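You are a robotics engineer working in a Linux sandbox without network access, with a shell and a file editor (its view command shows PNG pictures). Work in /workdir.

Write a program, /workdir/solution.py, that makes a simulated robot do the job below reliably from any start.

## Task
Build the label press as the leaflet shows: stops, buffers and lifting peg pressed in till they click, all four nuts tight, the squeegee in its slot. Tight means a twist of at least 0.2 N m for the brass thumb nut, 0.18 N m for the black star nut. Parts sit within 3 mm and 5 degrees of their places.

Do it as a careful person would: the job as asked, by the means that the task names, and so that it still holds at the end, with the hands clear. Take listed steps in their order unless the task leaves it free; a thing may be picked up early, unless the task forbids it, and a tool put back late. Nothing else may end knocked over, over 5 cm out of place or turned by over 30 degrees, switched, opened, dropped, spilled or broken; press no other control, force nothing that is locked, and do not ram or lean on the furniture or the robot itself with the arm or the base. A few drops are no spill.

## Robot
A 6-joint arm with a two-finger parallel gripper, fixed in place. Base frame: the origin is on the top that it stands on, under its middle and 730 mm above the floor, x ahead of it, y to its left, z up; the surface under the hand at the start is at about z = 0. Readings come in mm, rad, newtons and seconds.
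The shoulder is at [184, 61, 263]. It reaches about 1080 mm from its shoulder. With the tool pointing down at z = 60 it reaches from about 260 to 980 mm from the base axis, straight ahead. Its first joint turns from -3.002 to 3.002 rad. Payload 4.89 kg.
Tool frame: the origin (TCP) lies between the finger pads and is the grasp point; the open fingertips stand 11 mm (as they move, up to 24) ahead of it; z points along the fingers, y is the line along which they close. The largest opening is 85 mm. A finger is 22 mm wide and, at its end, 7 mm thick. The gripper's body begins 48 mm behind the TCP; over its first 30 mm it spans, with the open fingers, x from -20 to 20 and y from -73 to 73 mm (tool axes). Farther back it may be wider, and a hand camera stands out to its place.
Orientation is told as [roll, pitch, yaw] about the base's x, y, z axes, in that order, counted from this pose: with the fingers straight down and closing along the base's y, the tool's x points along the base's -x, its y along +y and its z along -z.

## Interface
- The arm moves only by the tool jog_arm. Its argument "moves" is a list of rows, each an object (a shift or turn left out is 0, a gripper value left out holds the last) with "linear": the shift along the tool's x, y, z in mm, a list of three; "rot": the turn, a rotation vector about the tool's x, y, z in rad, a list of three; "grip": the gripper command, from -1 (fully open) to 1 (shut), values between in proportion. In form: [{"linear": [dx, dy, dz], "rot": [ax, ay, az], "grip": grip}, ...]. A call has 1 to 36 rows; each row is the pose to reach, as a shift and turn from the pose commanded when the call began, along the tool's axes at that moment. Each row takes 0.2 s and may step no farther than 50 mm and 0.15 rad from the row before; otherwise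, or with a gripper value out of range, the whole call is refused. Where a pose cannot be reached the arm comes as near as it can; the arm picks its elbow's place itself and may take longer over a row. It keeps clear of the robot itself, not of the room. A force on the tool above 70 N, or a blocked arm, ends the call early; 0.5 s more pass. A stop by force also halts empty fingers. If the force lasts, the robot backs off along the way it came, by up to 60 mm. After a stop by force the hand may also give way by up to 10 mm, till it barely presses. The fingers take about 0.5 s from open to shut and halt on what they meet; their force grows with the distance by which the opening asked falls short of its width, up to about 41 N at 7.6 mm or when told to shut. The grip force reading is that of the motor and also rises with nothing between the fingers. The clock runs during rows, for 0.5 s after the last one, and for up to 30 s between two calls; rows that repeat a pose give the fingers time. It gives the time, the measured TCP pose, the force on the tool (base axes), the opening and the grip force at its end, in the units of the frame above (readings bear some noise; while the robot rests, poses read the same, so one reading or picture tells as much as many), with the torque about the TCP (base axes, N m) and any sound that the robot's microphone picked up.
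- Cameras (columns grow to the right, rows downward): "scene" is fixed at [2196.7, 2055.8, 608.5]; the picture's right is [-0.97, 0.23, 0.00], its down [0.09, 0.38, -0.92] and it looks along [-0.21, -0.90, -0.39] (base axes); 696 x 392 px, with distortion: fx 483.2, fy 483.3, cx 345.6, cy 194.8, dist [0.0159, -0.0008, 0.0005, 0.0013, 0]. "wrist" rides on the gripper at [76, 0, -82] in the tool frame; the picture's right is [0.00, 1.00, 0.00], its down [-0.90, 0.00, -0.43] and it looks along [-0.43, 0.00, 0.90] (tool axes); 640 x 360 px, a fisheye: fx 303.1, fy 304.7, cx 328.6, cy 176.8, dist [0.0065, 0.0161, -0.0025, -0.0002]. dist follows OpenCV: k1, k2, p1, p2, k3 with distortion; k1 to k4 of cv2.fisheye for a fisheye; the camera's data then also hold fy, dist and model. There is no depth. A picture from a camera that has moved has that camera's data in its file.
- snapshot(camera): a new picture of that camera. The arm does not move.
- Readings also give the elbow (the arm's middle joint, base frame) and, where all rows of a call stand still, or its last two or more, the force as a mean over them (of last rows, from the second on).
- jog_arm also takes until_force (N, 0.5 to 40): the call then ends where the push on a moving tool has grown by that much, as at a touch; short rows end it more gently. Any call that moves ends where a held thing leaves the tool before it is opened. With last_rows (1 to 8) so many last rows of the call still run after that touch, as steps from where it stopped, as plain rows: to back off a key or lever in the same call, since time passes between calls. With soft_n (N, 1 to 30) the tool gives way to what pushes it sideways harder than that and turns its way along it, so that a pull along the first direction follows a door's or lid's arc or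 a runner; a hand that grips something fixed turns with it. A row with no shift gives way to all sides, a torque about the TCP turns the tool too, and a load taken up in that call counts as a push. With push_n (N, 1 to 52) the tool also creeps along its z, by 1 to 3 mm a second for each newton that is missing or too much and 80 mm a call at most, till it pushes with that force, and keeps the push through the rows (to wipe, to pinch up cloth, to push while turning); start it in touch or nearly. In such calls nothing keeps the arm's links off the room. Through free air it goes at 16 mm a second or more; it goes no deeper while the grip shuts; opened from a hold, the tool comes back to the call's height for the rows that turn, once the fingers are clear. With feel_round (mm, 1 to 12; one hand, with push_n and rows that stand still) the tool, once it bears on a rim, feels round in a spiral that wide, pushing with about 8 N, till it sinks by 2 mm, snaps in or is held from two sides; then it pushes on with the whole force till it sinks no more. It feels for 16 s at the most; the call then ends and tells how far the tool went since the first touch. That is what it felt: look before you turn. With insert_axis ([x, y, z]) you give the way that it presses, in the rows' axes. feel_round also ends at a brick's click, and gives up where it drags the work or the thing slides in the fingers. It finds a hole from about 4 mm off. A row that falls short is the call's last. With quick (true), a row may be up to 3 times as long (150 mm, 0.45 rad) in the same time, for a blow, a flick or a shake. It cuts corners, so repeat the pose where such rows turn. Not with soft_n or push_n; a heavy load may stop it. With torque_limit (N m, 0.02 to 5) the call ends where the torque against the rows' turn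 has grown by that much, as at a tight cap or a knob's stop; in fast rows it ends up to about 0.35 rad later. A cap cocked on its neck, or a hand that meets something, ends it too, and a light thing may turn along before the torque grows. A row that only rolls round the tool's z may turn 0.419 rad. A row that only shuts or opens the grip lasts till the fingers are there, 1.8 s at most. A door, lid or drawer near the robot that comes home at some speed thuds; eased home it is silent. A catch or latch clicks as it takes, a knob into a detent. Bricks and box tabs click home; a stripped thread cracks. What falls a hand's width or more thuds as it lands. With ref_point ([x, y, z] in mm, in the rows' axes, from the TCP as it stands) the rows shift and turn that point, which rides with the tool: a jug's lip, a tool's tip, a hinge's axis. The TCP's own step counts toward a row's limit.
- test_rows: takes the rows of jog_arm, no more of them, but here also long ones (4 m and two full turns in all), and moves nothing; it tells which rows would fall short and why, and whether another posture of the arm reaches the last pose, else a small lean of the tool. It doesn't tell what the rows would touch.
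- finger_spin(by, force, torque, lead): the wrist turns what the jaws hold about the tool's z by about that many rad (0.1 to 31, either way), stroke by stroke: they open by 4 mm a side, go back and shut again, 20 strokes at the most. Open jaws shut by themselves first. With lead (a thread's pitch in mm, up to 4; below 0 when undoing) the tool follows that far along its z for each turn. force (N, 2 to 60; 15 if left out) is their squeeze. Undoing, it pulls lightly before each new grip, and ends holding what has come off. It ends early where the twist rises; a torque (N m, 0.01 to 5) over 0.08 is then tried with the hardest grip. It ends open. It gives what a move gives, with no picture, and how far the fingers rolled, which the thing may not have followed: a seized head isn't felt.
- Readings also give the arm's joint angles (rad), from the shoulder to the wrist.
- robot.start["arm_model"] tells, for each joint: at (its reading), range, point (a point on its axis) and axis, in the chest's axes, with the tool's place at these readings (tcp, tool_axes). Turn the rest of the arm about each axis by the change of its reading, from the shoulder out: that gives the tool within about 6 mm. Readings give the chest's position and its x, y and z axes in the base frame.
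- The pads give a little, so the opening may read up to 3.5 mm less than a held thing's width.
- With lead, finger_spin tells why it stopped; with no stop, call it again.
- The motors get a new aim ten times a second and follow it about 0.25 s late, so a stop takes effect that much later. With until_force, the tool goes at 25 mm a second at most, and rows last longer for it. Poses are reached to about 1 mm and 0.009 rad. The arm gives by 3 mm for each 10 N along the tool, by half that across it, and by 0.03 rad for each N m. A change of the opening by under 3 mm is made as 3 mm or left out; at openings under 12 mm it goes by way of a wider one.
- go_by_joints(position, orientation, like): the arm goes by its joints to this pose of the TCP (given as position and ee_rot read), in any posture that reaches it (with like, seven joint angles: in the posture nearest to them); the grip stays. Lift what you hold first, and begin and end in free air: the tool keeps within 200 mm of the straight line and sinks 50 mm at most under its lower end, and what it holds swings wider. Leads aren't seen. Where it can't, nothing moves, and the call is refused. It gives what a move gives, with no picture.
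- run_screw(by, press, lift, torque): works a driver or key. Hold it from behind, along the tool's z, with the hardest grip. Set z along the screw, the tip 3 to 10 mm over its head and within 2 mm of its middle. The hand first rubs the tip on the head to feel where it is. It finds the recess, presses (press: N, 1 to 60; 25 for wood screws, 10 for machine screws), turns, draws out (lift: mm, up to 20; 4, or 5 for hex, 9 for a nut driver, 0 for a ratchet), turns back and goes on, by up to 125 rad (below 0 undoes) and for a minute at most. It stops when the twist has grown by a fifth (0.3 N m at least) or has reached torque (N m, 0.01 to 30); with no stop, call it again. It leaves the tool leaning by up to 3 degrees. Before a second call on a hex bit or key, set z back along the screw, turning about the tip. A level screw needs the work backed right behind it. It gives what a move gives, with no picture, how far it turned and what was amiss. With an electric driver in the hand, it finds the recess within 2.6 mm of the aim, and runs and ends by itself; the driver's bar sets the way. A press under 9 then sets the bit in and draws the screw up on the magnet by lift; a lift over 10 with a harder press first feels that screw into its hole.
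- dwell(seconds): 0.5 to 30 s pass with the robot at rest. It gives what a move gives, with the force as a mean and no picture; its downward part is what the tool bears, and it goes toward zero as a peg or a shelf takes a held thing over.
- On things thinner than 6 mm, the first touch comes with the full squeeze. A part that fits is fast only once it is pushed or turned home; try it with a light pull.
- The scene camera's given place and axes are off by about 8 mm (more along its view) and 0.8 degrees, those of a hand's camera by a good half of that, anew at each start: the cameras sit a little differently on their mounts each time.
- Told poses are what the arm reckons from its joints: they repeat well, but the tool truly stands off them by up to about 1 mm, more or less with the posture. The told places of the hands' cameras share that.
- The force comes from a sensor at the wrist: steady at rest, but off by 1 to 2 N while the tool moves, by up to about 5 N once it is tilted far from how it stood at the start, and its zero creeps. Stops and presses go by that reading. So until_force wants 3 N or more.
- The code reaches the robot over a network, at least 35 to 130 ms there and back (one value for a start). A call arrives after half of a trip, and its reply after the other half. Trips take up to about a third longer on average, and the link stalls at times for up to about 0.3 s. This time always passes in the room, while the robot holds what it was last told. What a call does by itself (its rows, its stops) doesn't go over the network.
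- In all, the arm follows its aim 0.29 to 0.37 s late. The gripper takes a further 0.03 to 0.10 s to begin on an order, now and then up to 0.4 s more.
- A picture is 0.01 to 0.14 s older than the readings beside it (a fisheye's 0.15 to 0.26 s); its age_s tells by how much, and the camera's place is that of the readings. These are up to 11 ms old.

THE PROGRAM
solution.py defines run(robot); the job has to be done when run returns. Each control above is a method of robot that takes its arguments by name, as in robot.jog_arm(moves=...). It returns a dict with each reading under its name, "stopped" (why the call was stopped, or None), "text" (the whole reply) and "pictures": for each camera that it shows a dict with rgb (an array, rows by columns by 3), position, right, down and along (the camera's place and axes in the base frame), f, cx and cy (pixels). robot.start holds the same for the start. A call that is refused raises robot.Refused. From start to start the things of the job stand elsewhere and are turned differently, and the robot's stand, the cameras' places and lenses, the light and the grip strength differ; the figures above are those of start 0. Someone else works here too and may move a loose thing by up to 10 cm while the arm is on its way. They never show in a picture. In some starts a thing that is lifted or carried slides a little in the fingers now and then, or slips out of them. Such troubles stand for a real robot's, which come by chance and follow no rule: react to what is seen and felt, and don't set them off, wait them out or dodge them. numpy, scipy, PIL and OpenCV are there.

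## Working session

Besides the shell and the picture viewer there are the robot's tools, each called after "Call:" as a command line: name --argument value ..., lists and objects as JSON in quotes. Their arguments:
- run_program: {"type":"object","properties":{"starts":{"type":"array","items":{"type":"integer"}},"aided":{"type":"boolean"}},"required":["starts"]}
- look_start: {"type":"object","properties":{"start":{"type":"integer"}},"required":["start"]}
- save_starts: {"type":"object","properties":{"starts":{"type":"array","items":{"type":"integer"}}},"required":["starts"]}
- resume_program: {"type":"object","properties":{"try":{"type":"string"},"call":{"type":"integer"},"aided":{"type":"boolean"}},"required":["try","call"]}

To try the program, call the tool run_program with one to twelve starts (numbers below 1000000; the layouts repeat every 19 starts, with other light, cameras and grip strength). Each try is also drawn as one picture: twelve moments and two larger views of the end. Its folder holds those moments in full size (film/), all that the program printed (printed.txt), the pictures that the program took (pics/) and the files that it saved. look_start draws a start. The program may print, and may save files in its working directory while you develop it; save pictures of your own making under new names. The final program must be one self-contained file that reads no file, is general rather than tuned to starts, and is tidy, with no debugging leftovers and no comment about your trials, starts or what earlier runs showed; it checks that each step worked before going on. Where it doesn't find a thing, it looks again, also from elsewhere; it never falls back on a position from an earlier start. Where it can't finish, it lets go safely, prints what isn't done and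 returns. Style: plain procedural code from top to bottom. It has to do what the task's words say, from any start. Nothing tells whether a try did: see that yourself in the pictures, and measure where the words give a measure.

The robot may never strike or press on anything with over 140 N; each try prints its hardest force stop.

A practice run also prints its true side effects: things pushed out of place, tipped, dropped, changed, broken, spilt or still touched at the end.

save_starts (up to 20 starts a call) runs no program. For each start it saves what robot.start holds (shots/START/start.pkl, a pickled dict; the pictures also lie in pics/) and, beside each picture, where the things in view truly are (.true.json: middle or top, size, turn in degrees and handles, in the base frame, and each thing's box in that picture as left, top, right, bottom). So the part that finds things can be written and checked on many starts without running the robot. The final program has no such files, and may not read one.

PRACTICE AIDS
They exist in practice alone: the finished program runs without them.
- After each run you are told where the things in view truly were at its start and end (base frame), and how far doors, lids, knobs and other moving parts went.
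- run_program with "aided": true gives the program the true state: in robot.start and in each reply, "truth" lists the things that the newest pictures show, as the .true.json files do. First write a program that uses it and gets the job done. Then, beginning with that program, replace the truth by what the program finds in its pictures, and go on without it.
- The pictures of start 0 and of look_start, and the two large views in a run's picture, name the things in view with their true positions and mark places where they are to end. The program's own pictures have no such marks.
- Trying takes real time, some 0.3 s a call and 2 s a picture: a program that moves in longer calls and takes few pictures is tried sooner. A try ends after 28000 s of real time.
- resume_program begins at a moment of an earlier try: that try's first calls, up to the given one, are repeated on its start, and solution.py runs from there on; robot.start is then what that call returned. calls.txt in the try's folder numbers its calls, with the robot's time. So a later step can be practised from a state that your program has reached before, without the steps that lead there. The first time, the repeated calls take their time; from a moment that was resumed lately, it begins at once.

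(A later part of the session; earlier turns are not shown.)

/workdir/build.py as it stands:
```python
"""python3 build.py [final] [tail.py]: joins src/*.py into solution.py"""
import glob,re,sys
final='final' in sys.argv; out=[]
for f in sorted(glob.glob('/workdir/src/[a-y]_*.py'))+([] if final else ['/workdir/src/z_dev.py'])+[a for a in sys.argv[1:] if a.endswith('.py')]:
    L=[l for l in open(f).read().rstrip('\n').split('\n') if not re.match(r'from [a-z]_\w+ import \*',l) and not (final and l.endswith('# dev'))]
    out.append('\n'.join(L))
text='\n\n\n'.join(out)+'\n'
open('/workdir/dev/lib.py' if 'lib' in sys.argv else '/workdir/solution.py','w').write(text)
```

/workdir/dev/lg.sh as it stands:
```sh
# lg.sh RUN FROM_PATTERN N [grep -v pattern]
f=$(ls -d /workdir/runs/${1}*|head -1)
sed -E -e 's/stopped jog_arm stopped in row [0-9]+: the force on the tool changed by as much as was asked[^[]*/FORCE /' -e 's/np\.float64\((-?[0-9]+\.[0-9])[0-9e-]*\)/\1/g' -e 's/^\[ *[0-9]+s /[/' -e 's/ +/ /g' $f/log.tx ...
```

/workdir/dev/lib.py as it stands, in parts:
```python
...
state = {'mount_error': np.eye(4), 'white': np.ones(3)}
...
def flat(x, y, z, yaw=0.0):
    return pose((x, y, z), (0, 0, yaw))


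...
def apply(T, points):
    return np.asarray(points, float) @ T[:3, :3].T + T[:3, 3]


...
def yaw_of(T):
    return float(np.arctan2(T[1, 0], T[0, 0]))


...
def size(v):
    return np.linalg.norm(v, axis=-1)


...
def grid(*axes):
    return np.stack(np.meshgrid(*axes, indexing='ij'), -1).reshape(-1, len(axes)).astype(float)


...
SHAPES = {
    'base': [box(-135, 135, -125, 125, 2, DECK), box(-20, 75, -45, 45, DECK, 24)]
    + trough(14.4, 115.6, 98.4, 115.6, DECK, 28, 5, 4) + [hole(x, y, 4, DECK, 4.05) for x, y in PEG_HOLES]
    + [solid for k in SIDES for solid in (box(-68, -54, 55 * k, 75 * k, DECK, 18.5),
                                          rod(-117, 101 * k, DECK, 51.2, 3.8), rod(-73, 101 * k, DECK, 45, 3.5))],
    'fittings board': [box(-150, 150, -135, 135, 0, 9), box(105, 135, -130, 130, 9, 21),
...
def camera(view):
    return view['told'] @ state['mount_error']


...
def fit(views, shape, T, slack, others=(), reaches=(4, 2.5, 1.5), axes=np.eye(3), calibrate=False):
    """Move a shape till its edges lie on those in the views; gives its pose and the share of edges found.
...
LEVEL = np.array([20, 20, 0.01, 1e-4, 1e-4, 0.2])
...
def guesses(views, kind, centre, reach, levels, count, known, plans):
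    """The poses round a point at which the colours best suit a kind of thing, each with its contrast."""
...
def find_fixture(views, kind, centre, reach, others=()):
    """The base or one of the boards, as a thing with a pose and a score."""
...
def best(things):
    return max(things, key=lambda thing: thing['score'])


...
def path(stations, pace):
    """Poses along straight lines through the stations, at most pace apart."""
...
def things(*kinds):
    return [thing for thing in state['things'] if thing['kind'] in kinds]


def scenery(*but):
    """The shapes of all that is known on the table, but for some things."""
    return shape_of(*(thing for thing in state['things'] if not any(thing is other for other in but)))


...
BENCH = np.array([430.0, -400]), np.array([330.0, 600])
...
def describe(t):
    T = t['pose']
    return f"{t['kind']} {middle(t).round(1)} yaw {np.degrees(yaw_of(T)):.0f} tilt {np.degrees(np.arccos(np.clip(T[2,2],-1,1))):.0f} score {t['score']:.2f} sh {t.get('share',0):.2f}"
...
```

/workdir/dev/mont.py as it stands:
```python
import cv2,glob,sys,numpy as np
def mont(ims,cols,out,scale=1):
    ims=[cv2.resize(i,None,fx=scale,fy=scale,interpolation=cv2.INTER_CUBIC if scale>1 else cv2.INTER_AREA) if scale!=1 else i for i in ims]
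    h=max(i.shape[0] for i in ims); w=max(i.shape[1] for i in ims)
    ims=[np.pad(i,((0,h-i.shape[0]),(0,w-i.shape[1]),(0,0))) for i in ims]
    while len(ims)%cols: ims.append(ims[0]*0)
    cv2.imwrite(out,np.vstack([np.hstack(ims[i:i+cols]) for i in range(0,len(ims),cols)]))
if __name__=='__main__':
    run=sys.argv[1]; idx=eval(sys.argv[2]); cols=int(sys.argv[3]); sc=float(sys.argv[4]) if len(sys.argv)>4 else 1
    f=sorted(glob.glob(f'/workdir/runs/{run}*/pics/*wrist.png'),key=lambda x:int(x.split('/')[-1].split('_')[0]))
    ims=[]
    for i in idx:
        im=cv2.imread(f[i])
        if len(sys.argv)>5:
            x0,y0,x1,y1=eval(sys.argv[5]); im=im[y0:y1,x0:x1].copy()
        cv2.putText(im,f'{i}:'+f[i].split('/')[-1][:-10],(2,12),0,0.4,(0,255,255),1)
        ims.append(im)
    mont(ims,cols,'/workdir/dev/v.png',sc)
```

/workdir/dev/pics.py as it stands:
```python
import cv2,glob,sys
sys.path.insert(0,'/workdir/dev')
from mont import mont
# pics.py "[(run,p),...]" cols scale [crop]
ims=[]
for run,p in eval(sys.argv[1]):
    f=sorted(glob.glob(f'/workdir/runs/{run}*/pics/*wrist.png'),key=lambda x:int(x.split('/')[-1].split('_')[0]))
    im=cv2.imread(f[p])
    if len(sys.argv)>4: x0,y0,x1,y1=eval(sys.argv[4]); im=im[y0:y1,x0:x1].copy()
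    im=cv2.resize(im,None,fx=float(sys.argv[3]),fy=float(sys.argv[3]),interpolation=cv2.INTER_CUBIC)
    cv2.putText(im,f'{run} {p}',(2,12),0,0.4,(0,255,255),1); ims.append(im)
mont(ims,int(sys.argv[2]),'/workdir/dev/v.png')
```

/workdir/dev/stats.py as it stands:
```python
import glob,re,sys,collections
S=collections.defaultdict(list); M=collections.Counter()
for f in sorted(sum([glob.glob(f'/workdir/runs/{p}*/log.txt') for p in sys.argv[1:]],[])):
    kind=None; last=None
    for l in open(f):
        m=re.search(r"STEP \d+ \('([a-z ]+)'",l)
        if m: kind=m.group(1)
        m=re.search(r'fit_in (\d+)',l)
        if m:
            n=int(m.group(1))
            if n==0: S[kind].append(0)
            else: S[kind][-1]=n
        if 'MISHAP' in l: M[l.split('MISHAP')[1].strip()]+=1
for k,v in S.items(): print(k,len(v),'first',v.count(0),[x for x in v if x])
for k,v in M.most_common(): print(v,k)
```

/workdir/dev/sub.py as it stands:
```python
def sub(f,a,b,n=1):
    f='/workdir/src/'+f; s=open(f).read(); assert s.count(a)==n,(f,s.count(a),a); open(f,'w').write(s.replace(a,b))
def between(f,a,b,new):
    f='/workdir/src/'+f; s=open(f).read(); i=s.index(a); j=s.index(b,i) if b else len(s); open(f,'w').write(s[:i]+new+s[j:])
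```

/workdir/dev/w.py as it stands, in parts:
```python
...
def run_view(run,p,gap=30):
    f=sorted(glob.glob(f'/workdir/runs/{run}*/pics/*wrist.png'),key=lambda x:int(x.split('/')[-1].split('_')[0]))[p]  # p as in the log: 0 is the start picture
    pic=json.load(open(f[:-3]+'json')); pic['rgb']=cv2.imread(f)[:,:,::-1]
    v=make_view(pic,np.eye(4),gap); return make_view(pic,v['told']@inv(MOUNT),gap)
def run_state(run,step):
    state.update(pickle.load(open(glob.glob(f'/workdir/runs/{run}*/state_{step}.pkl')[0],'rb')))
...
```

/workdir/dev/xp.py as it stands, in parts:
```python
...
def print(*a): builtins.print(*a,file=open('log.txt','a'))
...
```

```bash
cd /workdir; grep "strip \[\|screen board" runs/036_start76/log.txt | head -3 | cut -c1-150; bash dev/lg.sh 036_start76 "STEP 15" 75 "FORCE \|refit" | cut -c1-190; python3 dev/stats.py 036
```

```text
[ 208s c57 p28]    search strip [ 440.27 -638.42] 120.66 []
[ 217s c65 p32]    search strip [ 440.27 -638.42] 225.66 []
[ 227s c73 p36]    search strip [ 530.28 -578.43] 215.66 []
[c555 p125] STEP 15 ('strip', 'hinge bar', (31, 0, 26))
[c555 p125] plan strip [ 628.5 -555.8 13. ] yaw 5 tilt 0 score 0.34 sh 0.43 ('goal', 0.9, 20.0, -0.0)
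[c559 p126] measure strip [-0.52 0.26 -0.01] [ -1.02 -0.14 -13.71] 0.15 0.21 0.53
[c559 p126] MISHAP the strip is not where it was
[c569 p130] measure strip [-0.52 -0.74 -1.31] [24.58 -2.85 -1.33] 0.28 0.35 0.62
[c569 p130] search strip [ 628.52 -555.77] 120.66 []
[c577 p134] search strip [ 628.52 -555.77] 225.66 []
[c585 p138] search strip [ 530.28 -578.43] 215.66 []
[c593 p142] search strip [ 530.32 -338.43] 215.66 []
[c601 p146] search strip [ 530.24 -818.43] 215.66 []
[c609 p150] search strip [ 320.28 -578.4 ] 215.66 []
[c617 p154] search strip [ 320.32 -338.4 ] 215.66 []
[c625 p158] search strip [ 320.24 -818.4 ] 215.66 []
[c633 p162] search strip [530.36 -98.43] 215.66 []
[c641 p166] search strip [320.36 -98.4 ] 215.66 []
[c649 p170] search strip [530.4 141.57] 215.66 []
[c650 p170] MISHAP the arm fell short
[c659 p174] measure strip [-0.11 -1.9 0.23] [-27.53 -5.3 -0.49] 0.25 0.31 0.62
[c659 p174] search strip [ 628.52 -555.77] 120.66 []
[c667 p178] search strip [ 628.52 -555.77] 225.66 []
[c675 p182] search strip [ 530.28 -578.43] 215.66 []
[c683 p186] search strip [ 530.32 -338.43] 215.66 ['strip [ 628.5 -555.4 13. ] yaw 5 tilt 0 score 0.33 sh 0.42']
[c683 p186] plan strip [ 628.5 -555.4 13. ] yaw 5 tilt 0 score 0.33 sh 0.42 ('goal', 0.9, 20.0, -0.0)
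[c687 p187] measure strip [-0.54 -0.62 -0.01] [ 4.05 0.22 -14.49] 0.15 0.21 0.5
[c687 p187] MISHAP the strip is not where it was
[c697 p191] measure strip [-0.56 -0.24 -1.5 ] [26.24 -6.38 1.17] 0.28 0.36 0.62
[c697 p191] search strip [ 628.52 -555.4 ] 120.66 []
[c705 p195] search strip [ 628.52 -555.4 ] 225.66 []
[c713 p199] search strip [ 530.28 -578.43] 215.66 []
[c721 p203] search strip [ 530.32 -338.43] 215.66 ['strip [ 628.3 -555. 13. ] yaw 5 tilt 0 score 0.34 sh 0.44']
[c721 p203] plan strip [ 628.3 -555. 13. ] yaw 5 tilt 0 score 0.34 sh 0.44 ('goal', 0.9, 20.0, -0.0)
[c725 p204] measure strip [-0.64 0.35 0.01] [ -8.41 -0.79 -16.24] 0.12 0.16 0.52
[c725 p204] MISHAP the strip is not where it was
[c735 p208] measure strip [-0.34 -2.03 -1.17] [28.67 1.63 -1.02] 0.29 0.37 0.59
[c735 p208] search strip [ 628.33 -554.99] 120.66 []
[c743 p212] search strip [ 628.33 -554.99] 225.66 []
[c751 p216] search strip [ 530.28 -578.43] 215.66 []
[c759 p220] search strip [ 530.32 -338.43] 215.66 ['strip [ 628.4 -555. 13. ] yaw 4 tilt 0 score 0.33 sh 0.42']
[c759 p220] plan strip [ 628.4 -555. 13. ] yaw 4 tilt 0 score 0.33 sh 0.42 ('goal', 0.9, 20.0, -0.0)
[c763 p221] measure strip [-0.31 0.15 -0.01] [ -1.61 -0.14 -14.22] 0.12 0.17 0.49
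[c763 p221] MISHAP the strip is not where it was
[c773 p225] measure strip [-0.24 -2.06 -1.36] [35.35 1.78 2.72] 0.28 0.36 0.59
[c773 p225] search strip [ 628.44 -555.02] 120.66 []
[c781 p229] search strip [ 628.44 -555.02] 225.66 []
[c789 p233] search strip [ 530.28 -578.43] 215.66 []
[c797 p237] search strip [ 530.32 -338.43] 215.66 ['strip [ 628.5 -555.8 13. ] yaw 4 tilt 0 score 0.33 sh 0.42']
[c797 p237] plan strip [ 628.5 -555.8 13. ] yaw 4 tilt 0 score 0.33 sh 0.42 ('goal', 0.9, 20.0, -0.0)
[c801 p238] measure strip [-0.39 -0.11 -0.03] [ 10.51 0.83 -11.33] 0.15 0.21 0.49
[c801 p238] MISHAP the strip is not where it was
[c811 p242] measure strip [-0.32 -2.57 -0.5 ] [-16.38 -2.98 2.45] 0.29 0.36 0.63
[c811 p242] search strip [ 628.53 -555.78] 120.66 []
[c819 p246] search strip [ 628.53 -555.78] 225.66 []
[c827 p250] search strip [ 530.28 -578.43] 215.66 []
[c835 p254] search strip [ 530.32 -338.43] 215.66 ['strip [ 628.5 -555. 13. ] yaw 4 tilt 0 score 0.33 sh 0.42']
[c835 p254] plan strip [ 628.5 -555. 13. ] yaw 4 tilt 0 score 0.33 sh 0.42 ('goal', 0.9, 20.0, -0.0)
[c839 p255] measure strip [-0.25 0.24 -0.01] [ 1.25 -0. -14.41] 0.12 0.18 0.47
[c839 p255] MISHAP the strip is not where it was
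[c849 p259] measure strip [-0.5 -0.04 -1.82] [22.6 -0.31 2.22] 0.29 0.37 0.62
[c849 p259] search strip [ 628.45 -555.04] 120.66 []
[c857 p263] search strip [ 628.45 -555.04] 225.66 []
[c865 p267] search strip [ 530.28 -578.43] 215.66 []
[c873 p271] search strip [ 530.32 -338.43] 215.66 ['strip [ 628.4 -555.5 13. ] yaw 4 tilt 0 score 0.34 sh 0.43']
[c873 p271] plan strip [ 628.4 -555.5 13. ] yaw 4 tilt 0 score 0.34 sh 0.43 ('goal', 0.9, 20.0, -0.0)
[c877 p272] measure strip [-0.08 0.03 -0.01] [ 2.45 0.28 -13.68] 0.15 0.21 0.48
[c877 p272] MISHAP the strip is not where it was
[c887 p276] measure strip [-0.46 -1.41 -1.27] [27.18 -5.52 0.84] 0.3 0.38 0.62
[c887 p276] search strip [ 628.45 -555.49] 120.66 []
[c895 p280] search strip [ 628.45 -555.49] 225.66 []
[c903 p284] search strip [ 530.28 -578.43] 215.66 []
[c911 p288] search strip [ 530.32 -338.43] 215.66 []
[c919 p292] search strip [ 530.24 -818.43] 215.66 []
[c927 p296] search strip [ 320.28 -578.4 ] 215.66 []
[c935 p300] search strip [ 320.32 -338.4 ] 215.66 []
[c943 p304] search strip [ 320.24 -818.4 ] 215.66 []
[c951 p308] search strip [530.36 -98.43] 215.66 []
stop 25 first 25 []
buffer 12 first 12 []
shim 12 first 12 []
block 12 first 12 []
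hinge bar 6 first 6 []
keeper 12 first 12 []
thumb nut 12 first 12 []
screen 6 first 5 [1]
strip 5 first 5 []
star nut 10 first 9 [1]
lifting peg 5 first 5 []
squeegee 5 first 4 [1]
8 the strip is not where it was
5 the hand was stopped as it rose
4 the arm fell short
2 the lifting peg is not where it was put
2 the fingers did not get the strip
1 the hand was stopped on its way
1 the stop is not where it was put
1 something is in the way of the stop
1 the block is not where it was
```

```bash
cd /workdir; python3 dev/pics.py "[('036_start76',p) for p in (126,127,128,129)]" 2 1; grep "screen board\|table" runs/036_start76/log.txt | head -3 | cut -c1-150; cd dev; python3 - <<'EOF'
from w import *
run_state('036_start76',15)
print(state['table'][:3,3],yaw_of(state['table']))
for t in things('screen board','strip','squeegee'): print(describe(t))
EOF
```

```text
[ 264s c105 p52] screen board [ 472.6 -630.8    4.5] yaw -177 tilt 0 score 0.48 sh 0.00
[ 440.32 -338.42   -0.  ] -0.00017140317365902524
screen board [ 472.6 -630.8    4.5] yaw -177 tilt 0 score 0.48 sh 0.00
squeegee [ 353.1 -532.3   46.8] yaw 3 tilt 0 score 0.58 sh 0.71
strip [ 628.5 -555.8   13. ] yaw 5 tilt 0 score 0.34 sh 0.43
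```

View /workdir/dev/v.png

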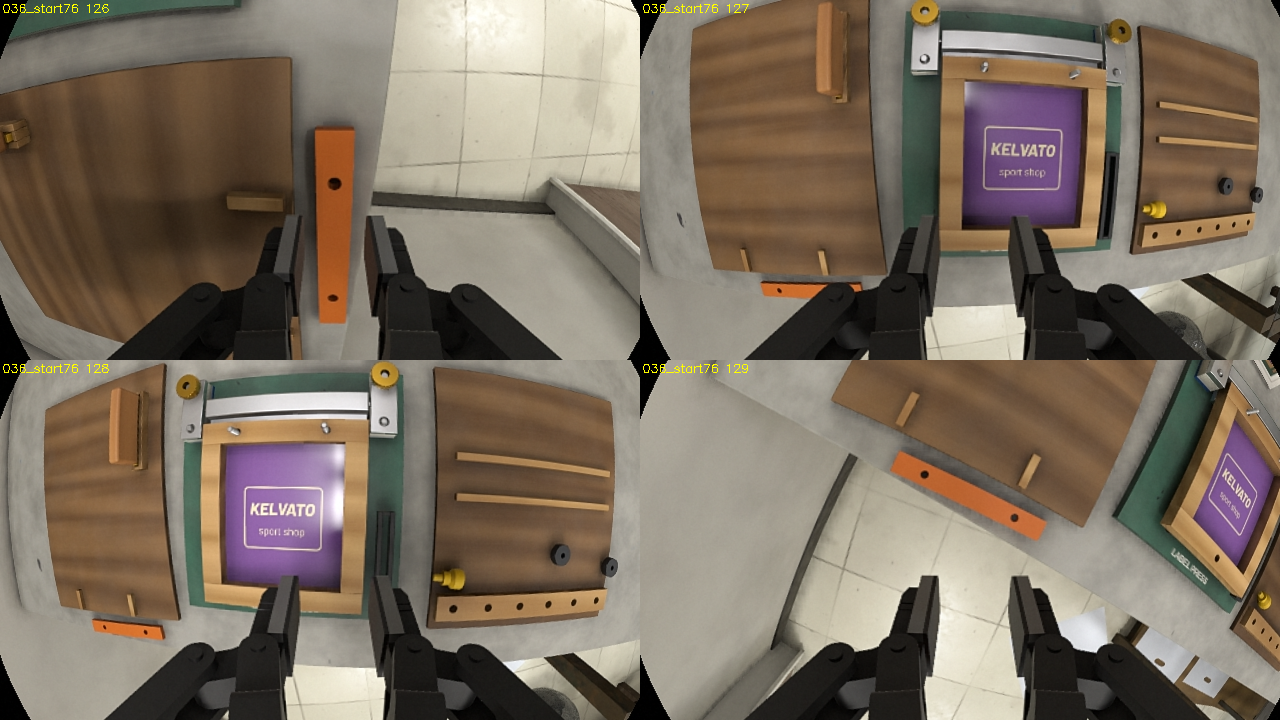

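```bash
cd /workdir; head -12 runs/036_start76/log.txt | cut -c1-150; cat dev/reg.py; cat dev/par.sh; cd dev; cat > u6.py <<'EOF'
from w import *
import lib,time
run_state('036_start76',0)
V=[run_view('036_start76',p,85) for p in range(1,27)]
for v in V: print(camera(v)[:3,3].round(),end=' ')
EOF
python3 u6.py; grep -h "screen board \[\|fittings board \[" ../runs/03[2-6]*/log.txt | grep -v search | sed -E 's/^\[[^]]*\] //; s/ +/ /g; s/tilt 0 //; s/ sh 0.00//' | sort | awk '{printf "%s; ", $0}'
```

```text
[  39s c23 p11] base [ 441.43 -339.38   -0.  ] 0.0 0.87 [-2.14 -0.18 -0.61] [ 2.36 -3.31 -6.54]
[ 208s c57 p28]    search strip [ 440.27 -638.42] 120.66 []
[ 217s c65 p32]    search strip [ 440.27 -638.42] 225.66 []
[ 227s c73 p36]    search strip [ 530.28 -578.43] 215.66 []
[ 236s c81 p40]    search strip [ 320.28 -578.4 ] 215.66 []
[ 245s c89 p44]    search strip [ 530.24 -818.43] 215.66 []
[ 253s c97 p48]    search strip [ 320.24 -818.4 ] 215.66 []
[ 264s c105 p52]    search strip [ 530.32 -338.43] 215.66 ['strip [ 628.5 -555.8   13. ] yaw 5 tilt 0 score 0.34 sh 0.43']
[ 264s c105 p52] base [ 441.4 -339.4    8. ] yaw 0 tilt 0 score 0.67 sh 0.00
[ 264s c105 p52] leaflet [ 206.9 -510.9  135.2] yaw -13 tilt 0 score 0.78 sh 0.00
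[ 264s c105 p52] fittings board [441.3 -39.2   4.5] yaw 0 tilt 0 score 0.91 sh 0.00
[ 264s c105 p52] shim [ 416.2 -129.2   19.5] yaw -0 tilt 0 score 0.94 sh 0.95
from w import *
for n in eval(sys.argv[1]):
    V=world(n); ref=[t for t in state['things'] if t['kind'] in PARTS]
    forget(ref); t=time.time()
    for kinds,off,reach,vs in ((SMALL,300,(195,185),V[11:17]),(LARGE,-300,(250,280),V[17:])):
        renew_parts(vs,apply(state['table'],(0,off,0))[:2],np.add(reach,20),kinds)
    got=loose(*PARTS); out=[]
    for r in ref:
        c=[g for g in got if g['kind']==r['kind']]
        g=min(c,key=lambda g:size(middle(g)-middle(r)),default=None)
        if g is None: out.append('MISS '+describe(r)); continue
        d=size(middle(g)-middle(r)); a=np.degrees(np.arccos(np.clip(abs(g['pose'][:3,2]@r['pose'][:3,2]),0,1)))
        if d>1.5 or a>12: out.append(f'{d:.1f} {a:.0f} REF {describe(r)} GOT {describe(g)}')
    print(n,len(ref),len(got),round(time.time()-t),'low',sorted((round(float(g['score']),2),g['kind']) for g in got)[:2],*out,sep='\n   ' if 0 else ' | ',flush=True)
export OMP_NUM_THREADS=1 OPENBLAS_NUM_THREADS=1; cd /workdir/dev; python3 ../build.py lib; python3 $1 "${2:-range(19,29)}" nobuild > a.txt 2>&1 & python3 $1 "${3:-range(29,38)}" nobuild > b.txt 2>&1; wait; cat a.txt b.txt
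[ 401. -710.  480.] [ 401. -422.  481.] [400. -92. 483.] [ 479. -423.  481.] [ 443. -338.  261.] [ 533. -337.  271.] [ 442. -426.  261.] [ 440. -265.  282.] [ 393. -334.  301.] [ 533. -333.  262.] [ 445. -276.  282.] [ 310. -133.  241.] [310.  52. 241.] [440.  52. 240.] [ 439. -132.  242.] [ 570. -133.  240.] [571.  51. 243.] [ 271. -827.  270.] [ 272. -641.  271.] [ 273. -453.  271.] [ 440. -454.  272.] [ 439. -641.  271.] [ 442. -826.  270.] [ 589. -777.  298.] [ 607. -640.  271.] [ 606. -453.  271.]  refit fittings board [ 0.05 0.04 -0.11] [ 0.16 0.21 -1.21] 0.97;  refit fittings board [ 0.15 -0.1 -0.19] [ 0.49 0.29 -2.19] 0.78;  refit fittings board [ 0.18 0.14 -0.55] [-0.74 -1.67 -0.64] 0.98;  refit fittings board [ 0.22 -0.63 -0.41] [-0.1 -1.42 0.08] 0.97;  refit fittings board [ 0.33 0.09 -0.45] [-1.17 -1.83 1.16] 0.96;  refit fittings board [ 0.34 -0.33 -0.22] [-0.04 -0.86 1.28] 0.97;  refit fittings board [ 0.37 0.07 -0.46] [-0.09 -1.26 1.66] 0.97;  refit fittings board [ 0.39 0.37 -0.11] [-0.53 -0.17 -3.08] 0.91;  refit fittings board [ 0.41 0.31 -0.38] [-0.54 -1.16 -0.28] 0.97;  refit fittings board [ 0.42 -0.89 -0.32] [ 1.43 -0.57 -0.36] 0.98;  refit fittings board [ 0.49 0.41 -0.68] [-0.22 -0.43 -0.82] 0.98;  refit fittings board [ 0.5 -0.82 -0.07] [-0.19 -1.16 2.01] 0.97;  refit fittings board [ 0.6 -0.36 0.13] [-0.84 -0.18 -0.7 ] 0.94;  refit fittings board [ 0.61 -0.66 -0.4 ] [-0.75 -0.32 0.07] 0.98;  refit fittings board [ 0.83 -0.18 -0.11] [-0.55 -0.51 2.3 ] 0.96;  refit fittings board [-0.21 -0.21 0.25] [-0.46 -0.46 1.29] 0.98;  refit fittings board [-0.39 -0.76 -0.45] [-0.4 -0.41 4.31] 0.98;  refit fittings board [-0.44 -0.09 -0.02] [ 0.06 -0.46 2.49] 0.97;  refit fittings board [0.01 0.28 0.1 ] [-0.86 0.41 0.05] 0.98;  refit fittings board [0.04 0.12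 0.22] [-0.44 0.63 -1.96] 0.86;  refit fittings board [0.1 0.28 0.2 ] [ 0.47 -0.18 -0.55] 0.98;  refit fittings board [0.86 0.07 0.17] [-0.4 -0.83 -2.04] 0.82; fittings board [ 381.7 -151.7 4.5] yaw -3 score 0.72; fittings board [ 384.1 -139. 4.5] yaw 5 score 0.82; fittings board [ 385.4 -129.9 4.5] yaw -0 score 0.84; fittings board [ 424. -140.3 4.5] yaw -6 score 0.79; fittings board [ 428.7 -123.9 4.5] yaw 1 score 0.87; fittings board [ 437.8 -137.5 4.5] yaw -1 score 0.84; fittings board [ 440.5 -138.7 4.5] yaw 0 score 0.83; fittings board [ 440.9 -139. 4.5] yaw -0 score 0.77; fittings board [ 441.4 -138.6 4.5] yaw 0 score 0.72; fittings board [ 441.5 -138.5 4.5] yaw 0 score 0.86; fittings board [ 441.5 -138.6 4.5] yaw -0 score 0.90; fittings board [ 441.7 -139.3 4.5] yaw -0 score 0.85; fittings board [ 441.8 -139.3 4.5] yaw 0 score 0.89; fittings board [ 442.1 -138.5 4.5] yaw 0 score 0.86; fittings board [ 442.2 -138.8 4.5] yaw 0 score 0.88; fittings board [ 442.8 -139.7 4.5] yaw -0 score 0.80; fittings board [383.8 -89.9 4.5] yaw 3 score 0.75; fittings board [440.4 -37.8 4.5] yaw 0 score 0.92; fittings board [441. -38.3 4.5] yaw -0 score 0.74; fittings board [441.3 -39.2 4.5] yaw 0 score 0.91; fittings board [441.9 -88.8 4.5] yaw 0 score 0.88; fittings board [442.1 -88.2 4.5] yaw -0 score 0.89; fittings board [442.3 -39.1 4.5] yaw 0 score 0.73; fittings board [442.5 -38.9 4.5] yaw -0 score 0.79; fittings board [442.5 -39.4 4.5] yaw 0 score 0.72; screen board [ 383.8 -771.4 4.5] yaw -9 score 0.63; screen board [ 391.8 -750.4 4.5] yaw 5 score 0.61; screen board [ 392.3 -688.3 4.5] yaw 0 score 0.90; screen board [ 404.4 -785.1 4.5] yaw 4 score 0.79; screen board [ 425.9 -695.4 4.5] yaw 5 score 0.74; screen board [ 426.2 -694.8 4.5] yaw 5 score 0.74; screen board [ 433.1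 -771.9 4.5] yaw 2 score 0.92; screen board [ 433.2 -772.1 4.5] yaw 2 score 0.92; screen board [ 436.7 -777.2 4.5] yaw -0 score 0.70; screen board [ 438. -734.6 4.5] yaw -3 score 0.65; screen board [ 438.6 -631.1 4.5] yaw 3 score 0.73; screen board [ 438.8 -763.7 4.5] yaw 1 score 0.87; screen board [ 439.2 -768. 4.5] yaw 7 score 0.84; screen board [ 439.4 -729.2 4.5] yaw 1 score 0.85; screen board [ 440.8 -730.4 4.5] yaw 1 score 0.78; screen board [ 441.1 -739.3 4.5] yaw 0 score 0.66; screen board [ 441.6 -738.7 4.5] yaw 0 score 0.58; screen board [ 441.7 -738.7 4.5] yaw 0 score 0.73; screen board [ 442.4 -639.9 4.5] yaw -4 score 0.86; screen board [ 442.5 -739.3 4.5] yaw 0 score 0.64; screen board [ 445.3 -623.8 4.5] yaw 2 score 0.55; screen board [ 445.6 -623.8 4.5] yaw 3 score 0.58; screen board [ 447. -665.6 4.5] yaw -3 score 0.54; screen board [ 447. -764.5 4.5] yaw -2 score 0.66; screen board [ 472.6 -630.8 4.5] yaw -177 score 0.48; 
```

```bash
cd /workdir/dev; cat > u6.py <<'EOF'
from w import *
import lib,time
run_state('036_start76',0)
V=[run_view('036_start76',p,85) for p in range(1,27)]
keep=[t for t in state['things'] if t['kind'] in ('base','leaflet','screen','fittings board')]
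state['things']=keep
centre=apply(state['table'],(0,-300,0))[:2]
for views,c,r in ((V[:4],*BENCH),(V[17:],centre,(280,280))):
    others=scenery(); plans={}
    for left in ((),others):
        for T,con in guesses(views,'screen board',c,r,(0,),3,left,plans):
            U,share=fit(views,SHAPES['screen board'],T,LEVEL,others,(14,9,6,4,2.5,2))
            if size(T[:2,3]-centre)<150: print(T[:2,3].round(),round(np.degrees(yaw_of(T))),round(con,2),'->',U[:2,3].round(),round(np.degrees(yaw_of(U))),round(share,2))
    U,share=fit(views,SHAPES['screen board'],flat(439,-632,0,0.05),LEVEL,others,(14,9,6,4,2.5,2)); print('true',U[:2,3],share)
EOF
python3 u6.py; python3 pics.py "[('036_start76',p) for p in (1,22)]" 2 1
```

```text
[ 480. -610.] 96 0.5 -> [ 485. -595.] 94 0.32
[ 480. -610.] -84 0.5 -> [ 486. -595.] -87 0.31
[ 335. -635.] 0 0.37 -> [ 328. -639.] 3 0.32
[ 335. -635.] 180 0.37 -> [ 328. -639.] -177 0.42
[ 485. -620.] 96 0.49 -> [ 487. -595.] 97 0.18
[ 485. -620.] -84 0.49 -> [ 486. -595.] -87 0.31
[ 335. -635.] 0 0.31 -> [ 328. -639.] 3 0.32
[ 335. -635.] 180 0.31 -> [ 328. -639.] -177 0.42
true [ 438.91 -632.47] 0.7437180960649389
[ 475. -608.] 96 0.49 -> [ 486. -595.] 93 0.25
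[ 475. -608.] -84 0.49 -> [ 472. -596.] -87 0.28
[ 325. -583.] 17 0.26 -> [ 328. -586.] 16 0.12
[ 325. -583.] -163 0.26 -> [ 334. -584.] -164 0.11
[ 485. -608.] 96 0.48 -> [ 486. -595.] 94 0.24
[ 485. -608.] -84 0.48 -> [ 486. -595.] -87 0.24
[ 335. -633.] 0 0.28 -> [ 336. -638.] 3 0.25
[ 335. -633.] 180 0.28 -> [ 333. -639.] -177 0.24
true [ 438.97 -632.85] 0.6997687024132235
```

View /workdir/dev/v.png

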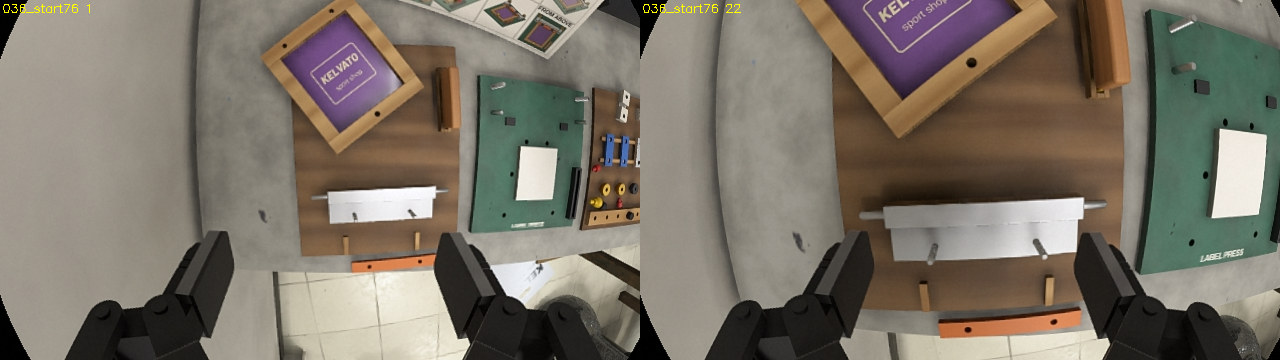

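```bash
cd /workdir; python3 - <<'EOF'
import sys; sys.path.insert(0,'dev')
from sub import *
between('d_find.py','def find_fixture','def find_leaflet','''def find_fixture(views, kind, centre, reach, others=()):
    """The base or one of the boards, as a thing with a pose and a score; a poor fit is tried again from round about."""
    def fitted(T, odds):
        T, share = fit(views, SHAPES[kind], T, LEVEL, others, (14, 9, 6, 4, 2.5, 2))
        return {'kind': kind, 'pose': T, 'score': share * odds, 'odds': odds}

    found, plans = [{'score': 0}], {}
    for left_out in ((), others) if others else ((),):
        for T, contrast in guesses(views, kind, centre, reach, (0,), 3, left_out, plans):
            found += [fitted(T @ flat(0, 0, 0, quarter), min(contrast / 0.3, 1)) for quarter in (0, np.pi / 2)]
    for thing in sorted(found, key=lambda thing: -thing['score'])[:3]:
        if thing['score'] > 0.2 and best(found)['score'] < 0.65:
            found += [fitted(thing['pose'] @ flat(x, y, 0, yaw), thing['odds'])
                      for x, y, yaw in grid((-30, 0, 30), (-30, 0, 30), np.arange(4) * np.pi / 2)]
    return best(found)


''')
EOF
grep -n -B3 -A1 "arm fell short" runs/036_start76/log.txt | grep -v search | cut -c1-330 | head -12; cd dev; cat > u7.py <<'EOF'
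from w import *
import lib,time
for run in ('036_start76','034_start72','036_start72','034_start74','033_start67'):
    run_state(run,0)
    V=[run_view(run,p,85) for p in range(1,27)]
    print(run,describe(things('screen board')[0]))
    state['things']=[t for t in state['things'] if t['kind'] in ('base','leaflet','screen','fittings board')]
    centre=apply(state['table'],(0,-300,0))[:2]
    for views,c,r in ((V[:4],*BENCH),(V[17:],centre,(280,280))):
        t=time.time(); print('   ',describe(find_fixture(views,'screen board',c,r,scenery())),round(time.time()-t))
EOF
python3 u7.py
```

```text
332:[1758s c650 p170]   MISHAP the arm fell short
333-[1763s c655 p172]    refit base 14 [ 0.24  0.   -0.08] [-0.19 -0.1   0.64] 0.86
--
407:[2201s c968 p316]   MISHAP the arm fell short
408-[2206s c973 p318]    refit base 14 [ 0.03  0.12 -0.07] [ 0.25 -0.14 -0.02] 0.86
--
422:[2315s c1058 p360]   MISHAP the arm fell short
423-[2320s c1063 p362]    refit base 14 [ 0.08 -0.06 -0.15] [-0.52  0.25 -0.16] 0.85
--
465:[2521s c1220 p431]   MISHAP the arm fell short
466-[2526s c1225 p433]    refit base 14 [ 0.18  0.21 -0.24] [-0.47  0.11  0.92] 0.84
036_start76 screen board [ 472.6 -630.8    4.5] yaw -177 tilt 0 score 0.48 sh 0.00
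    screen board [ 438.9 -632.5    4.5] yaw 3 tilt 0 score 0.74 sh 0.00 7
    screen board [ 439.  -632.8    4.5] yaw 3 tilt 0 score 0.70 sh 0.00 13
034_start72 screen board [ 445.3 -623.8    4.5] yaw 2 tilt 0 score 0.55 sh 0.00
    screen board [ 445.3 -623.9    4.5] yaw 2 tilt 0 score 0.54 sh 0.00 14
    screen board [ 445.5 -624.     4.5] yaw 3 tilt 0 score 0.49 sh 0.00 28
036_start72 screen board [ 445.6 -623.8    4.5] yaw 3 tilt 0 score 0.58 sh 0.00
    screen board [ 445.6 -623.8    4.5] yaw 3 tilt 0 score 0.58 sh 0.00 13
    screen board [ 445.4 -624.1    4.5] yaw 3 tilt 0 score 0.50 sh 0.00 31
034_start74 screen board [ 392.3 -688.3    4.5] yaw 0 tilt 0 score 0.90 sh 0.00
    screen board [ 392.3 -688.3    4.5] yaw 0 tilt 0 score 0.90 sh 0.00 3
    screen board [ 391.8 -688.3    4.5] yaw 0 tilt 0 score 0.86 sh 0.00 4
033_start67 screen board [ 442.5 -739.3    4.5] yaw 0 tilt 0 score 0.64 sh 0.00
    screen board [ 442.5 -739.3    4.5] yaw 0 tilt 0 score 0.64 sh 0.00 16
    screen board [ 442.2 -739.2    4.5] yaw 0 tilt 0 score 0.56 sh 0.00 32
```

```bash
cd /workdir; grep -n "look_from(" src/*.py | cut -c1-150; bash dev/lg.sh 036_start78 "STEP 0" 62 "FORCE \|refit\|press \|pick short\| gap " | cut -c1-170; for s in 71 77; do echo; bash dev/lg.sh 036_start$s "STEP 18" 40 "FORCE \|pick short\| gap " | cut -c1-170 | awk '/STEP 19/{exit}1'; done
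```

```text
src/f_move.py:67:def look_from(eye, point, yaw=None, load=()):
src/g_world.py:29:            views.append(look_from(eye, (x, centre[1] + 0.7 * j * reach[1], 20), yaw))
src/g_world.py:112:    close = [look_from(centre + stand[:3], centre, stand[3]) for stand in stands]
[c112 p54] STEP 0 ('stop', 'base', (-28, -25, 14.0))
[c112 p54] plan stop [532.9 -98.2 15.9] yaw 44 tilt 90 score 0.79 sh 0.83 (array([ 480. , -208. , 15.85]), 2.4, 7.2, -0.0)
[c116 p55] measure stop [ 0.23 -0.22 0.01] [ 0.07 -0.04 10.66] 0.66 0.68 0.95
[c126 p56] measure stop [ 1.36 0.9 -0.01] [-1.99 -0.07 58.35] 0.74 0.76 0.97
[c126 p56] plan stop [ 480.9 -201.6 15.8] yaw -86 tilt 90 score 0.79 sh 0.83 ('goal', 9.2, 13.7, 3.7)
[c131 p57] measure stop [ 0.04 -0.23 -0.01] [-1.57 -0.13 4.55] 0.66 0.67 0.96
[c138 p58] measure stop [-0.13 0.45 0.33] [-0.27 -0.05 0. ] 0.57 0.81 0.48
[c140 p58] fit_in 0 (0, 0) left 3.65 depth 3.99 [-0.9, -0.3, 0.8] [-0.03, -0.19, -0.1]
[c143 p59] measure stop [-0.16 -0.24 0.29] [ 0.38 -3.61 -0.01] 0.8 0.82 0.96
[c162 p59] STEP 1 ('stop', 'base', (-28, 25, 14.0))
[c162 p59] plan stop [ 393.9 -264.1 15.9] yaw -9 tilt 90 score 0.75 sh 0.80 (array([ 480. , -212. , 15.85]), 1.7, 19.7, -0.0)
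[c167 p60] measure stop [-0.39 -0.92 0.01] [-0.11 -0.73 -9.82] 0.96 0.97 0.97
[c177 p61] measure stop [-1.2 -0.46 -0.01] [-0.53 -0.01 11.21] 0.94 0.96 0.95
[c177 p61] plan stop [ 478.6 -207. 15.8] yaw 2 tilt 90 score 0.75 sh 0.80 ('goal', 11.3, 13.7, 4.0)
[c182 p62] measure stop [-0.9 -0.11 0. ] [-1.33 -0.05 13.22] 0.82 0.84 0.97
[c189 p63] measure stop [-0.3 0.04 0.31] [ 0.3 0.3 -0. ] 0.57 0.72 0.62
[c191 p63] fit_in 0 (0, 0) left 4.13 depth 4.25 [-2.6, 0.6, 1.1] [-0.08, -0.18, 0.06]
[c194 p64] measure stop [-0.13 0.24 1.23] [-2.89 1.21 0.01] 0.95 1.0 0.91
[c207 p64] STEP 2 ('stop', 'base', (30, -53, 14.0))
[c207 p64] plan stop [ 338.4 -248.2 15.9] yaw -146 tilt 90 score 0.68 sh 0.73 (array([ 480. , -212. , 15.85]), 0.8, 19.7, -0.0)
[c212 p65] measure stop [ 0.83 -1.83 0.03] [ 0.29 -0.99 -13.19] 0.83 0.86 0.93
[c222 p66] measure stop [0.07 0.07 0. ] [ 0.13 0.06 43.33] 0.21 0.42 0.26
[c222 p66] measure stop [ 0.27 -0.13 -5.6 ] [-12.62 -0.42 -2.79] 0.42 0.52 0.66
[c222 p66] MISHAP the stop is not where it was put
[c232 p70] measure stop [ 1.21 0.75 -0.71] [-4.9 -0.15 -8.32] 0.2 0.38 0.28
[c232 p70] search stop [ 479.84 -206.5 ] 51.85 ['stop [ 484. -205.5 15.8] yaw -90 tilt 90 score 0.71 sh 0.74']
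[c232 p70] plan stop [ 484. -205.5 15.8] yaw -90 tilt 90 score 0.71 sh 0.74 ('goal', 9.9, 13.7, 4.1)
[c236 p71] measure stop [ 0.54 -0.36 -0.01] [ 0.69 0.07 35.23] 0.66 0.67 0.97
[c243 p72] measure stop [-0.44 -0.09 0.04] [ 0.32 -0.1 -0. ] 0.64 0.85 0.56
[c245 p72] stopped jog_arm stopped in row 5: the arm was blocked (forearm on something outside); the commanded pose is now the measured one [437.0, -351.1, 54.3] [-1.7, -
[c245 p72] fit_in 0 (0, 0) left 22.27 depth 4.38 [-1.7, -0.3, 4.5] [0.55, -0.04, 0.31]
[c245 p72] MISHAP something is in the way of the stop
[c260 p76] measure stop [-1.33 0.05 -1.06] [-2.56 -0.19 8.12] 0.76 0.8 0.9
[c260 p76] plan stop [ 483.6 -205.9 15.1] yaw -133 tilt 90 score 0.71 sh 0.74 (array([ 560.62, -248.65, 21. ]), 9.9, 13.7, 4.9)
[c264 p77] measure stop [ 0.6 -0.74 0. ] [ 0.9 0.1 42.13] 0.63 0.64 0.96
[c271 p78] measure stop [0.03 0.14 0.04] [-0.3 -0.25 0. ] 0.82 1.0 0.67
[c273 p78] fit_in 0 (0, 0) left 4.77 depth 5.11 [-0.3, 0.4, 1.4] [-0.13, -0.2, -0.02]
[c276 p79] measure stop [ 1.61 -1.09 -0.01] [ 1.84 0.2 -0.01] 0.89 0.95 0.87
[c276 p79] plan stop [ 562.2 -249.8 26.5] yaw 160 tilt 0 score 0.71 sh 0.74 ('goal', 2.3, 13.7, -0.0)
[c281 p80] measure stop [-0.82 0.72 -0.03] [-1.53 -0.44 -0.01] 0.91 0.98 0.87
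[c288 p81] slid [-0.09 -2.18 -1.44] 0.55 0.83
[c288 p81] measure stop [ 0.05 0.01 -0. ] [-0.15 0.17 -0.01] 0.81 0.84 0.94
[c290 p81] fit_in 0 (0, 0) left 6.89 depth -0.7 [0.2, -0.2, 0.5] [-0.01, 0.0, -0.01]
[c291 p81] stopped jog_arm stopped in row 2: it sank and bears again, or is held from two sides; the commanded pose is now the measured one [438.1, -362.9, 42.6] [1.1, -0
[c291 p81] felt [-0.46 -1.04 -0.71] [1.1, -0.3, 1.2]
[c294 p82] measure stop [ 0.1 -0.02 0.75] [-3.23 1.74 0.01] 0.91 0.92 0.97
[c305 p82] STEP 3 ('buffer', 'base', (104, -60, 14.0))
[c305 p82] plan buffer [ 561.6 -160.5 27.5] yaw 0 tilt 0 score 0.98 sh 1.00 ('goal', 0.3, 18.0, -0.0)
[c310 p83] measure buffer [-0.11 0.22 0.01] [0.1 1.37 0.01] 0.98 1.0 0.95
[c317 p84] measure buffer [ 0.65 -0.04 0.01] [0.15 0.18 0. ] 0.85 0.92 0.85
[c319 p84] fit_in 0 (0, 0) left 0.99 depth -0.7 [0.8, -0.4, 1.0] [0.01, 0.1, 0.01]
[c322 p85] measure buffer [-0.22 -0.19 0.95] [ 2.16 -1.39 -0.01] 0.98 1.0 0.96
[c333 p85] STEP 4 ('buffer', 'base', (104, 60, 14.0))
[c333 p85] plan buffer [ 491.1 -104.6 18. ] yaw -112 tilt 90 score 0.75 sh 0.79 ('goal', 6.0, 18.0, 1.4)
[c338 p86] measure buffer [ 1.53 -0.27 0. ] [ 0.18 -0.06 -4.5 ] 0.81 0.82 0.97
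[c345 p87] measure buffer [0.49 0.23 0. ] [-0.42 -0.05 0. ] 0.74 0.86 0.74
[c347 p87] fit_in 0 (0, 0) left 1.63 depth 1.63 [0.5, 0.1, -0.2] [-0.01, 0.03, -0.04]
[c350 p88] measure buffer [ 0.05 -0. 0.66] [-1.15 -0.43 0. ] 0.95 1.0 0.91
[c361 p88] STEP 5 ('shim', 'base', (-95, -101, 14.0))
[c361 p88] plan shim [ 416.1 -229. 19.5] yaw 0 tilt 0 score 0.92 sh 0.93 ('goal', 2.1, 26.0, 1.9)
[c366 p89] measure shim [-0.12 0.13 -0.08] [ 0.88 5.29 -0.81] 0.89 0.92 0.93
[c373 p90] measure shim [ 0.21 0.09 -0.01] [-0.1 2.32 0.79] 0.77 0.8 0.93

[c553 p112] STEP 18 ('lifting peg', 'screen', (84, 0, 18))
[c553 p112] plan lifting peg [ 531.2 -183.6 19. ] yaw -103 tilt 96 score 0.69 sh 0.81 (array([ 480. , -136. , 20.09]), 1.0, 33.2, -0.0)
[c557 p113] measure lifting peg [-0.07 0.34 0.02] [ 3.76 -0.98 -24.96] 0.77 0.84 0.84
[c567 p114] measure lifting peg [-0.46 3.4 0.01] [ 1.6 0.02 -49.2 ] 0.11 0.25 0.2
[c567 p114] measure lifting peg [-0.28 0.01 -7.65] [-45.04 -1.52 2.96] 0.26 0.35 0.55
[c567 p114] MISHAP the lifting peg is not where it was put
[c573 p116] refit base 14 [-0.67 -0.65 -0.25] [-0.25 -0.53 -4.76] 0.9
[c573 p116] refit star nut 5 [ 0.37 0.41 -0. ] [0.01 0. 2.03] 0.77
[c577 p118] measure lifting peg [ 0.15 2.98 -0.44] [ 0.9 0. -14.28] 0.16 0.38 0.18
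[c577 p118] search lifting peg [ 479.48 -118.31] 56.0 ['lifting peg [ 474.5 -115.8 19. ] yaw -89 tilt 95 score 0.69 sh 0.81']
[c577 p118] plan lifting peg [ 474.5 -115.8 19. ] yaw -89 tilt 95 score 0.69 sh 0.81 ('goal', 3.6, 22.0, -0.0)
[c581 p119] measure lifting peg [ 0.35 -2.08 0.08] [6.49 0.2 5.88] 0.7 0.73 0.92
[c588 p120] refit base 14 [ 0.41 0. -0.3 ] [1.14 0.35 0.46] 0.87
[c588 p120] refit star nut 5 [-0.6 0.09 0. ] [ 0. -0. 1.23] 0.82
[c588 p120] refit screen 1 [-0.3 -0.2 0. ] [0. 0. 1.65] 0.92
[c588 p120] measure lifting peg [ 0.29 0.44 -0.39] [-0.19 1.07 0. ] 0.83 0.89 0.87
[c590 p120] fit_in 0 (0, 0) left 5.55 depth -0.7 [2.0, -0.1, 5.1] [-0.02, -0.2, 0.08]
[c590 p120] press [0. 0. 0.] [ 565. -439.3 79.4] False
[c591 p120] press [0. 0.2 3.7] [ 565. -439.3 79. ] False
[c592 p120] press [-0.7 0.2 5. ] [ 565.1 -439.1 77.3] False
[c593 p120] press [-0.9 0.5 8.3] [ 565.2 -439.1 76.8] False
[c594 p120] press [-1.2 0.4 11.8] [ 565.2 -439.1 76.2] False
[c595 p120] press [-1.2 1. 16.2] [ 565.4 -439.2 75.4] False
[c596 p120] press [ 0.6 1.4 18.8] [ 565.3 -439.2 74.9] False
[c597 p120] press [-1.9 1.1 15.3] [ 564.9 -439.2 71.4] True
[c601 p121] refit base 14 [ 0.02 -0.18 0.03] [ 0.69 0.71 -0.65] 0.86
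[c601 p121] refit star nut 5 [ 0.05 0.21 -0. ] [-0. -0. -1.31] 0.86
[c601 p121] measure lifting peg [ 0.18 0.07 -1.82] [-2. 3.82 0. ] 0.94 0.97 0.93

[c511 p101] STEP 18 ('lifting peg', 'screen', (84, 0, 18))
[c511 p101] plan lifting peg [534.5 45.1 19.6] yaw -97 tilt 96 score 0.70 sh 0.80 ('goal', 4.5, 22.0, -0.0)
[c515 p102] measure lifting peg [ 1.18 0.1 -0.01] [-0.32 0.07 4.48] 0.75 0.81 0.86
[c522 p103] refit base 14 [-0.76 0.13 0.04] [-0.08 0.11 -3.96] 0.76
[c522 p103] refit star nut 5 [ 0.26 0.27 -0. ] [0. 0.01 1.56] 0.83
[c522 p103] refit screen 1 [-0.02 0.37 -0. ] [-0. 0.01 -2.07] 0.86
[c522 p103] measure lifting peg [ 0.65 0.61 -1. ] [-0.81 -0.12 0. ] 0.62 0.78 0.63
[c524 p103] fit_in 0 (0, 0) left 7.57 depth -0.7 [3.1, -0.5, 4.4] [0.34, 0.19, -0.34]
[c525 p103] felt [1.14 2.99 4.37] [-9.0, -6.4, 11.1]
[c525 p103] press [0. 0. 0.] [ 543.8 -364. 79.1] False
[c526 p103] press [ 0.4 -0.6 2.5] [ 543.8 -363.7 79. ] False
[c527 p103] press [ 0.5 -0.7 7.7] [ 543.6 -363.3 78.6] False
[c528 p103] press [-1. 2.7 12.5] [ 543.7 -363.1 78.4] False
[c529 p103] press [ 0.9 1.6 17.1] [ 543.6 -362.8 78.2] False
[c530 p103] press [-1.6 0.9 21.8] [ 544. -362.6 78.1] False
[c531 p103] press [ 0.4 1.7 25.9] [ 543.8 -362.3 77.8] False
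[c532 p103] press [ 0.8 1.4 28.6] [ 543.8 -362.1 77.6] False
[c533 p103] press [ 0.8 1.3 34.4] [ 544.1 -361.6 77.1] False
[c537 p104] refit base 14 [ 0.05 -0.24 -0.13] [ 0.32 -0.18 -4.28] 0.87
[c537 p104] refit star nut 5 [ 0.64 -0.19 -0. ] [0.01 0. 3.63] 0.92
[c537 p104] measure lifting peg [0.74 0.07 1.22] [ 1.83 12.26 0.06] 0.22 0.4 0.3
[c537 p104] measure lifting peg [ 0.25 -0.04 2.96] [43.95 62.96 0.2 ] 0.35 0.5 0.49
[c537 p104] MISHAP the lifting peg is not where it was put
[c543 p106] refit base 14 [0.36 0.03 0.07] [-0.37 0.03 6.39] 0.83
[c543 p106] refit star nut 5 [-0.29 0.07 0. ] [-0.01 0. -6.2 ] 0.88
[c547 p108] measure lifting peg [0.47 1.41 4.18] [-70.01 21.11 -0.08] 0.71 0.74 0.91
[c550 p108] press [0. 0. 0.] [ 545.9 -383.9 98.7] False
[c551 p108] press [-0.3 0.7 3.7] [ 546. -384. 98.7] False
[c552 p108] press [-0.8 0.4 7.5] [ 545.9 -384.1 98.4] False
[c553 p108] press [-1.1 0.5 11.4] [ 546.2 -383.8 97.7] False
[c554 p108] press [-1.5 0.5 13.6] [ 546.3 -383.8 97.4] False
[c555 p108] press [-2.2 0.5 17.6] [ 545.9 -385.6 97. ] False
[c556 p108] press [-1.7 0.1 20.2] [ 545.8 -385.2 96.5] False
[c557 p108] press [-1.4 -1.7 16.5] [ 545.4 -384.9 92.7] True
```

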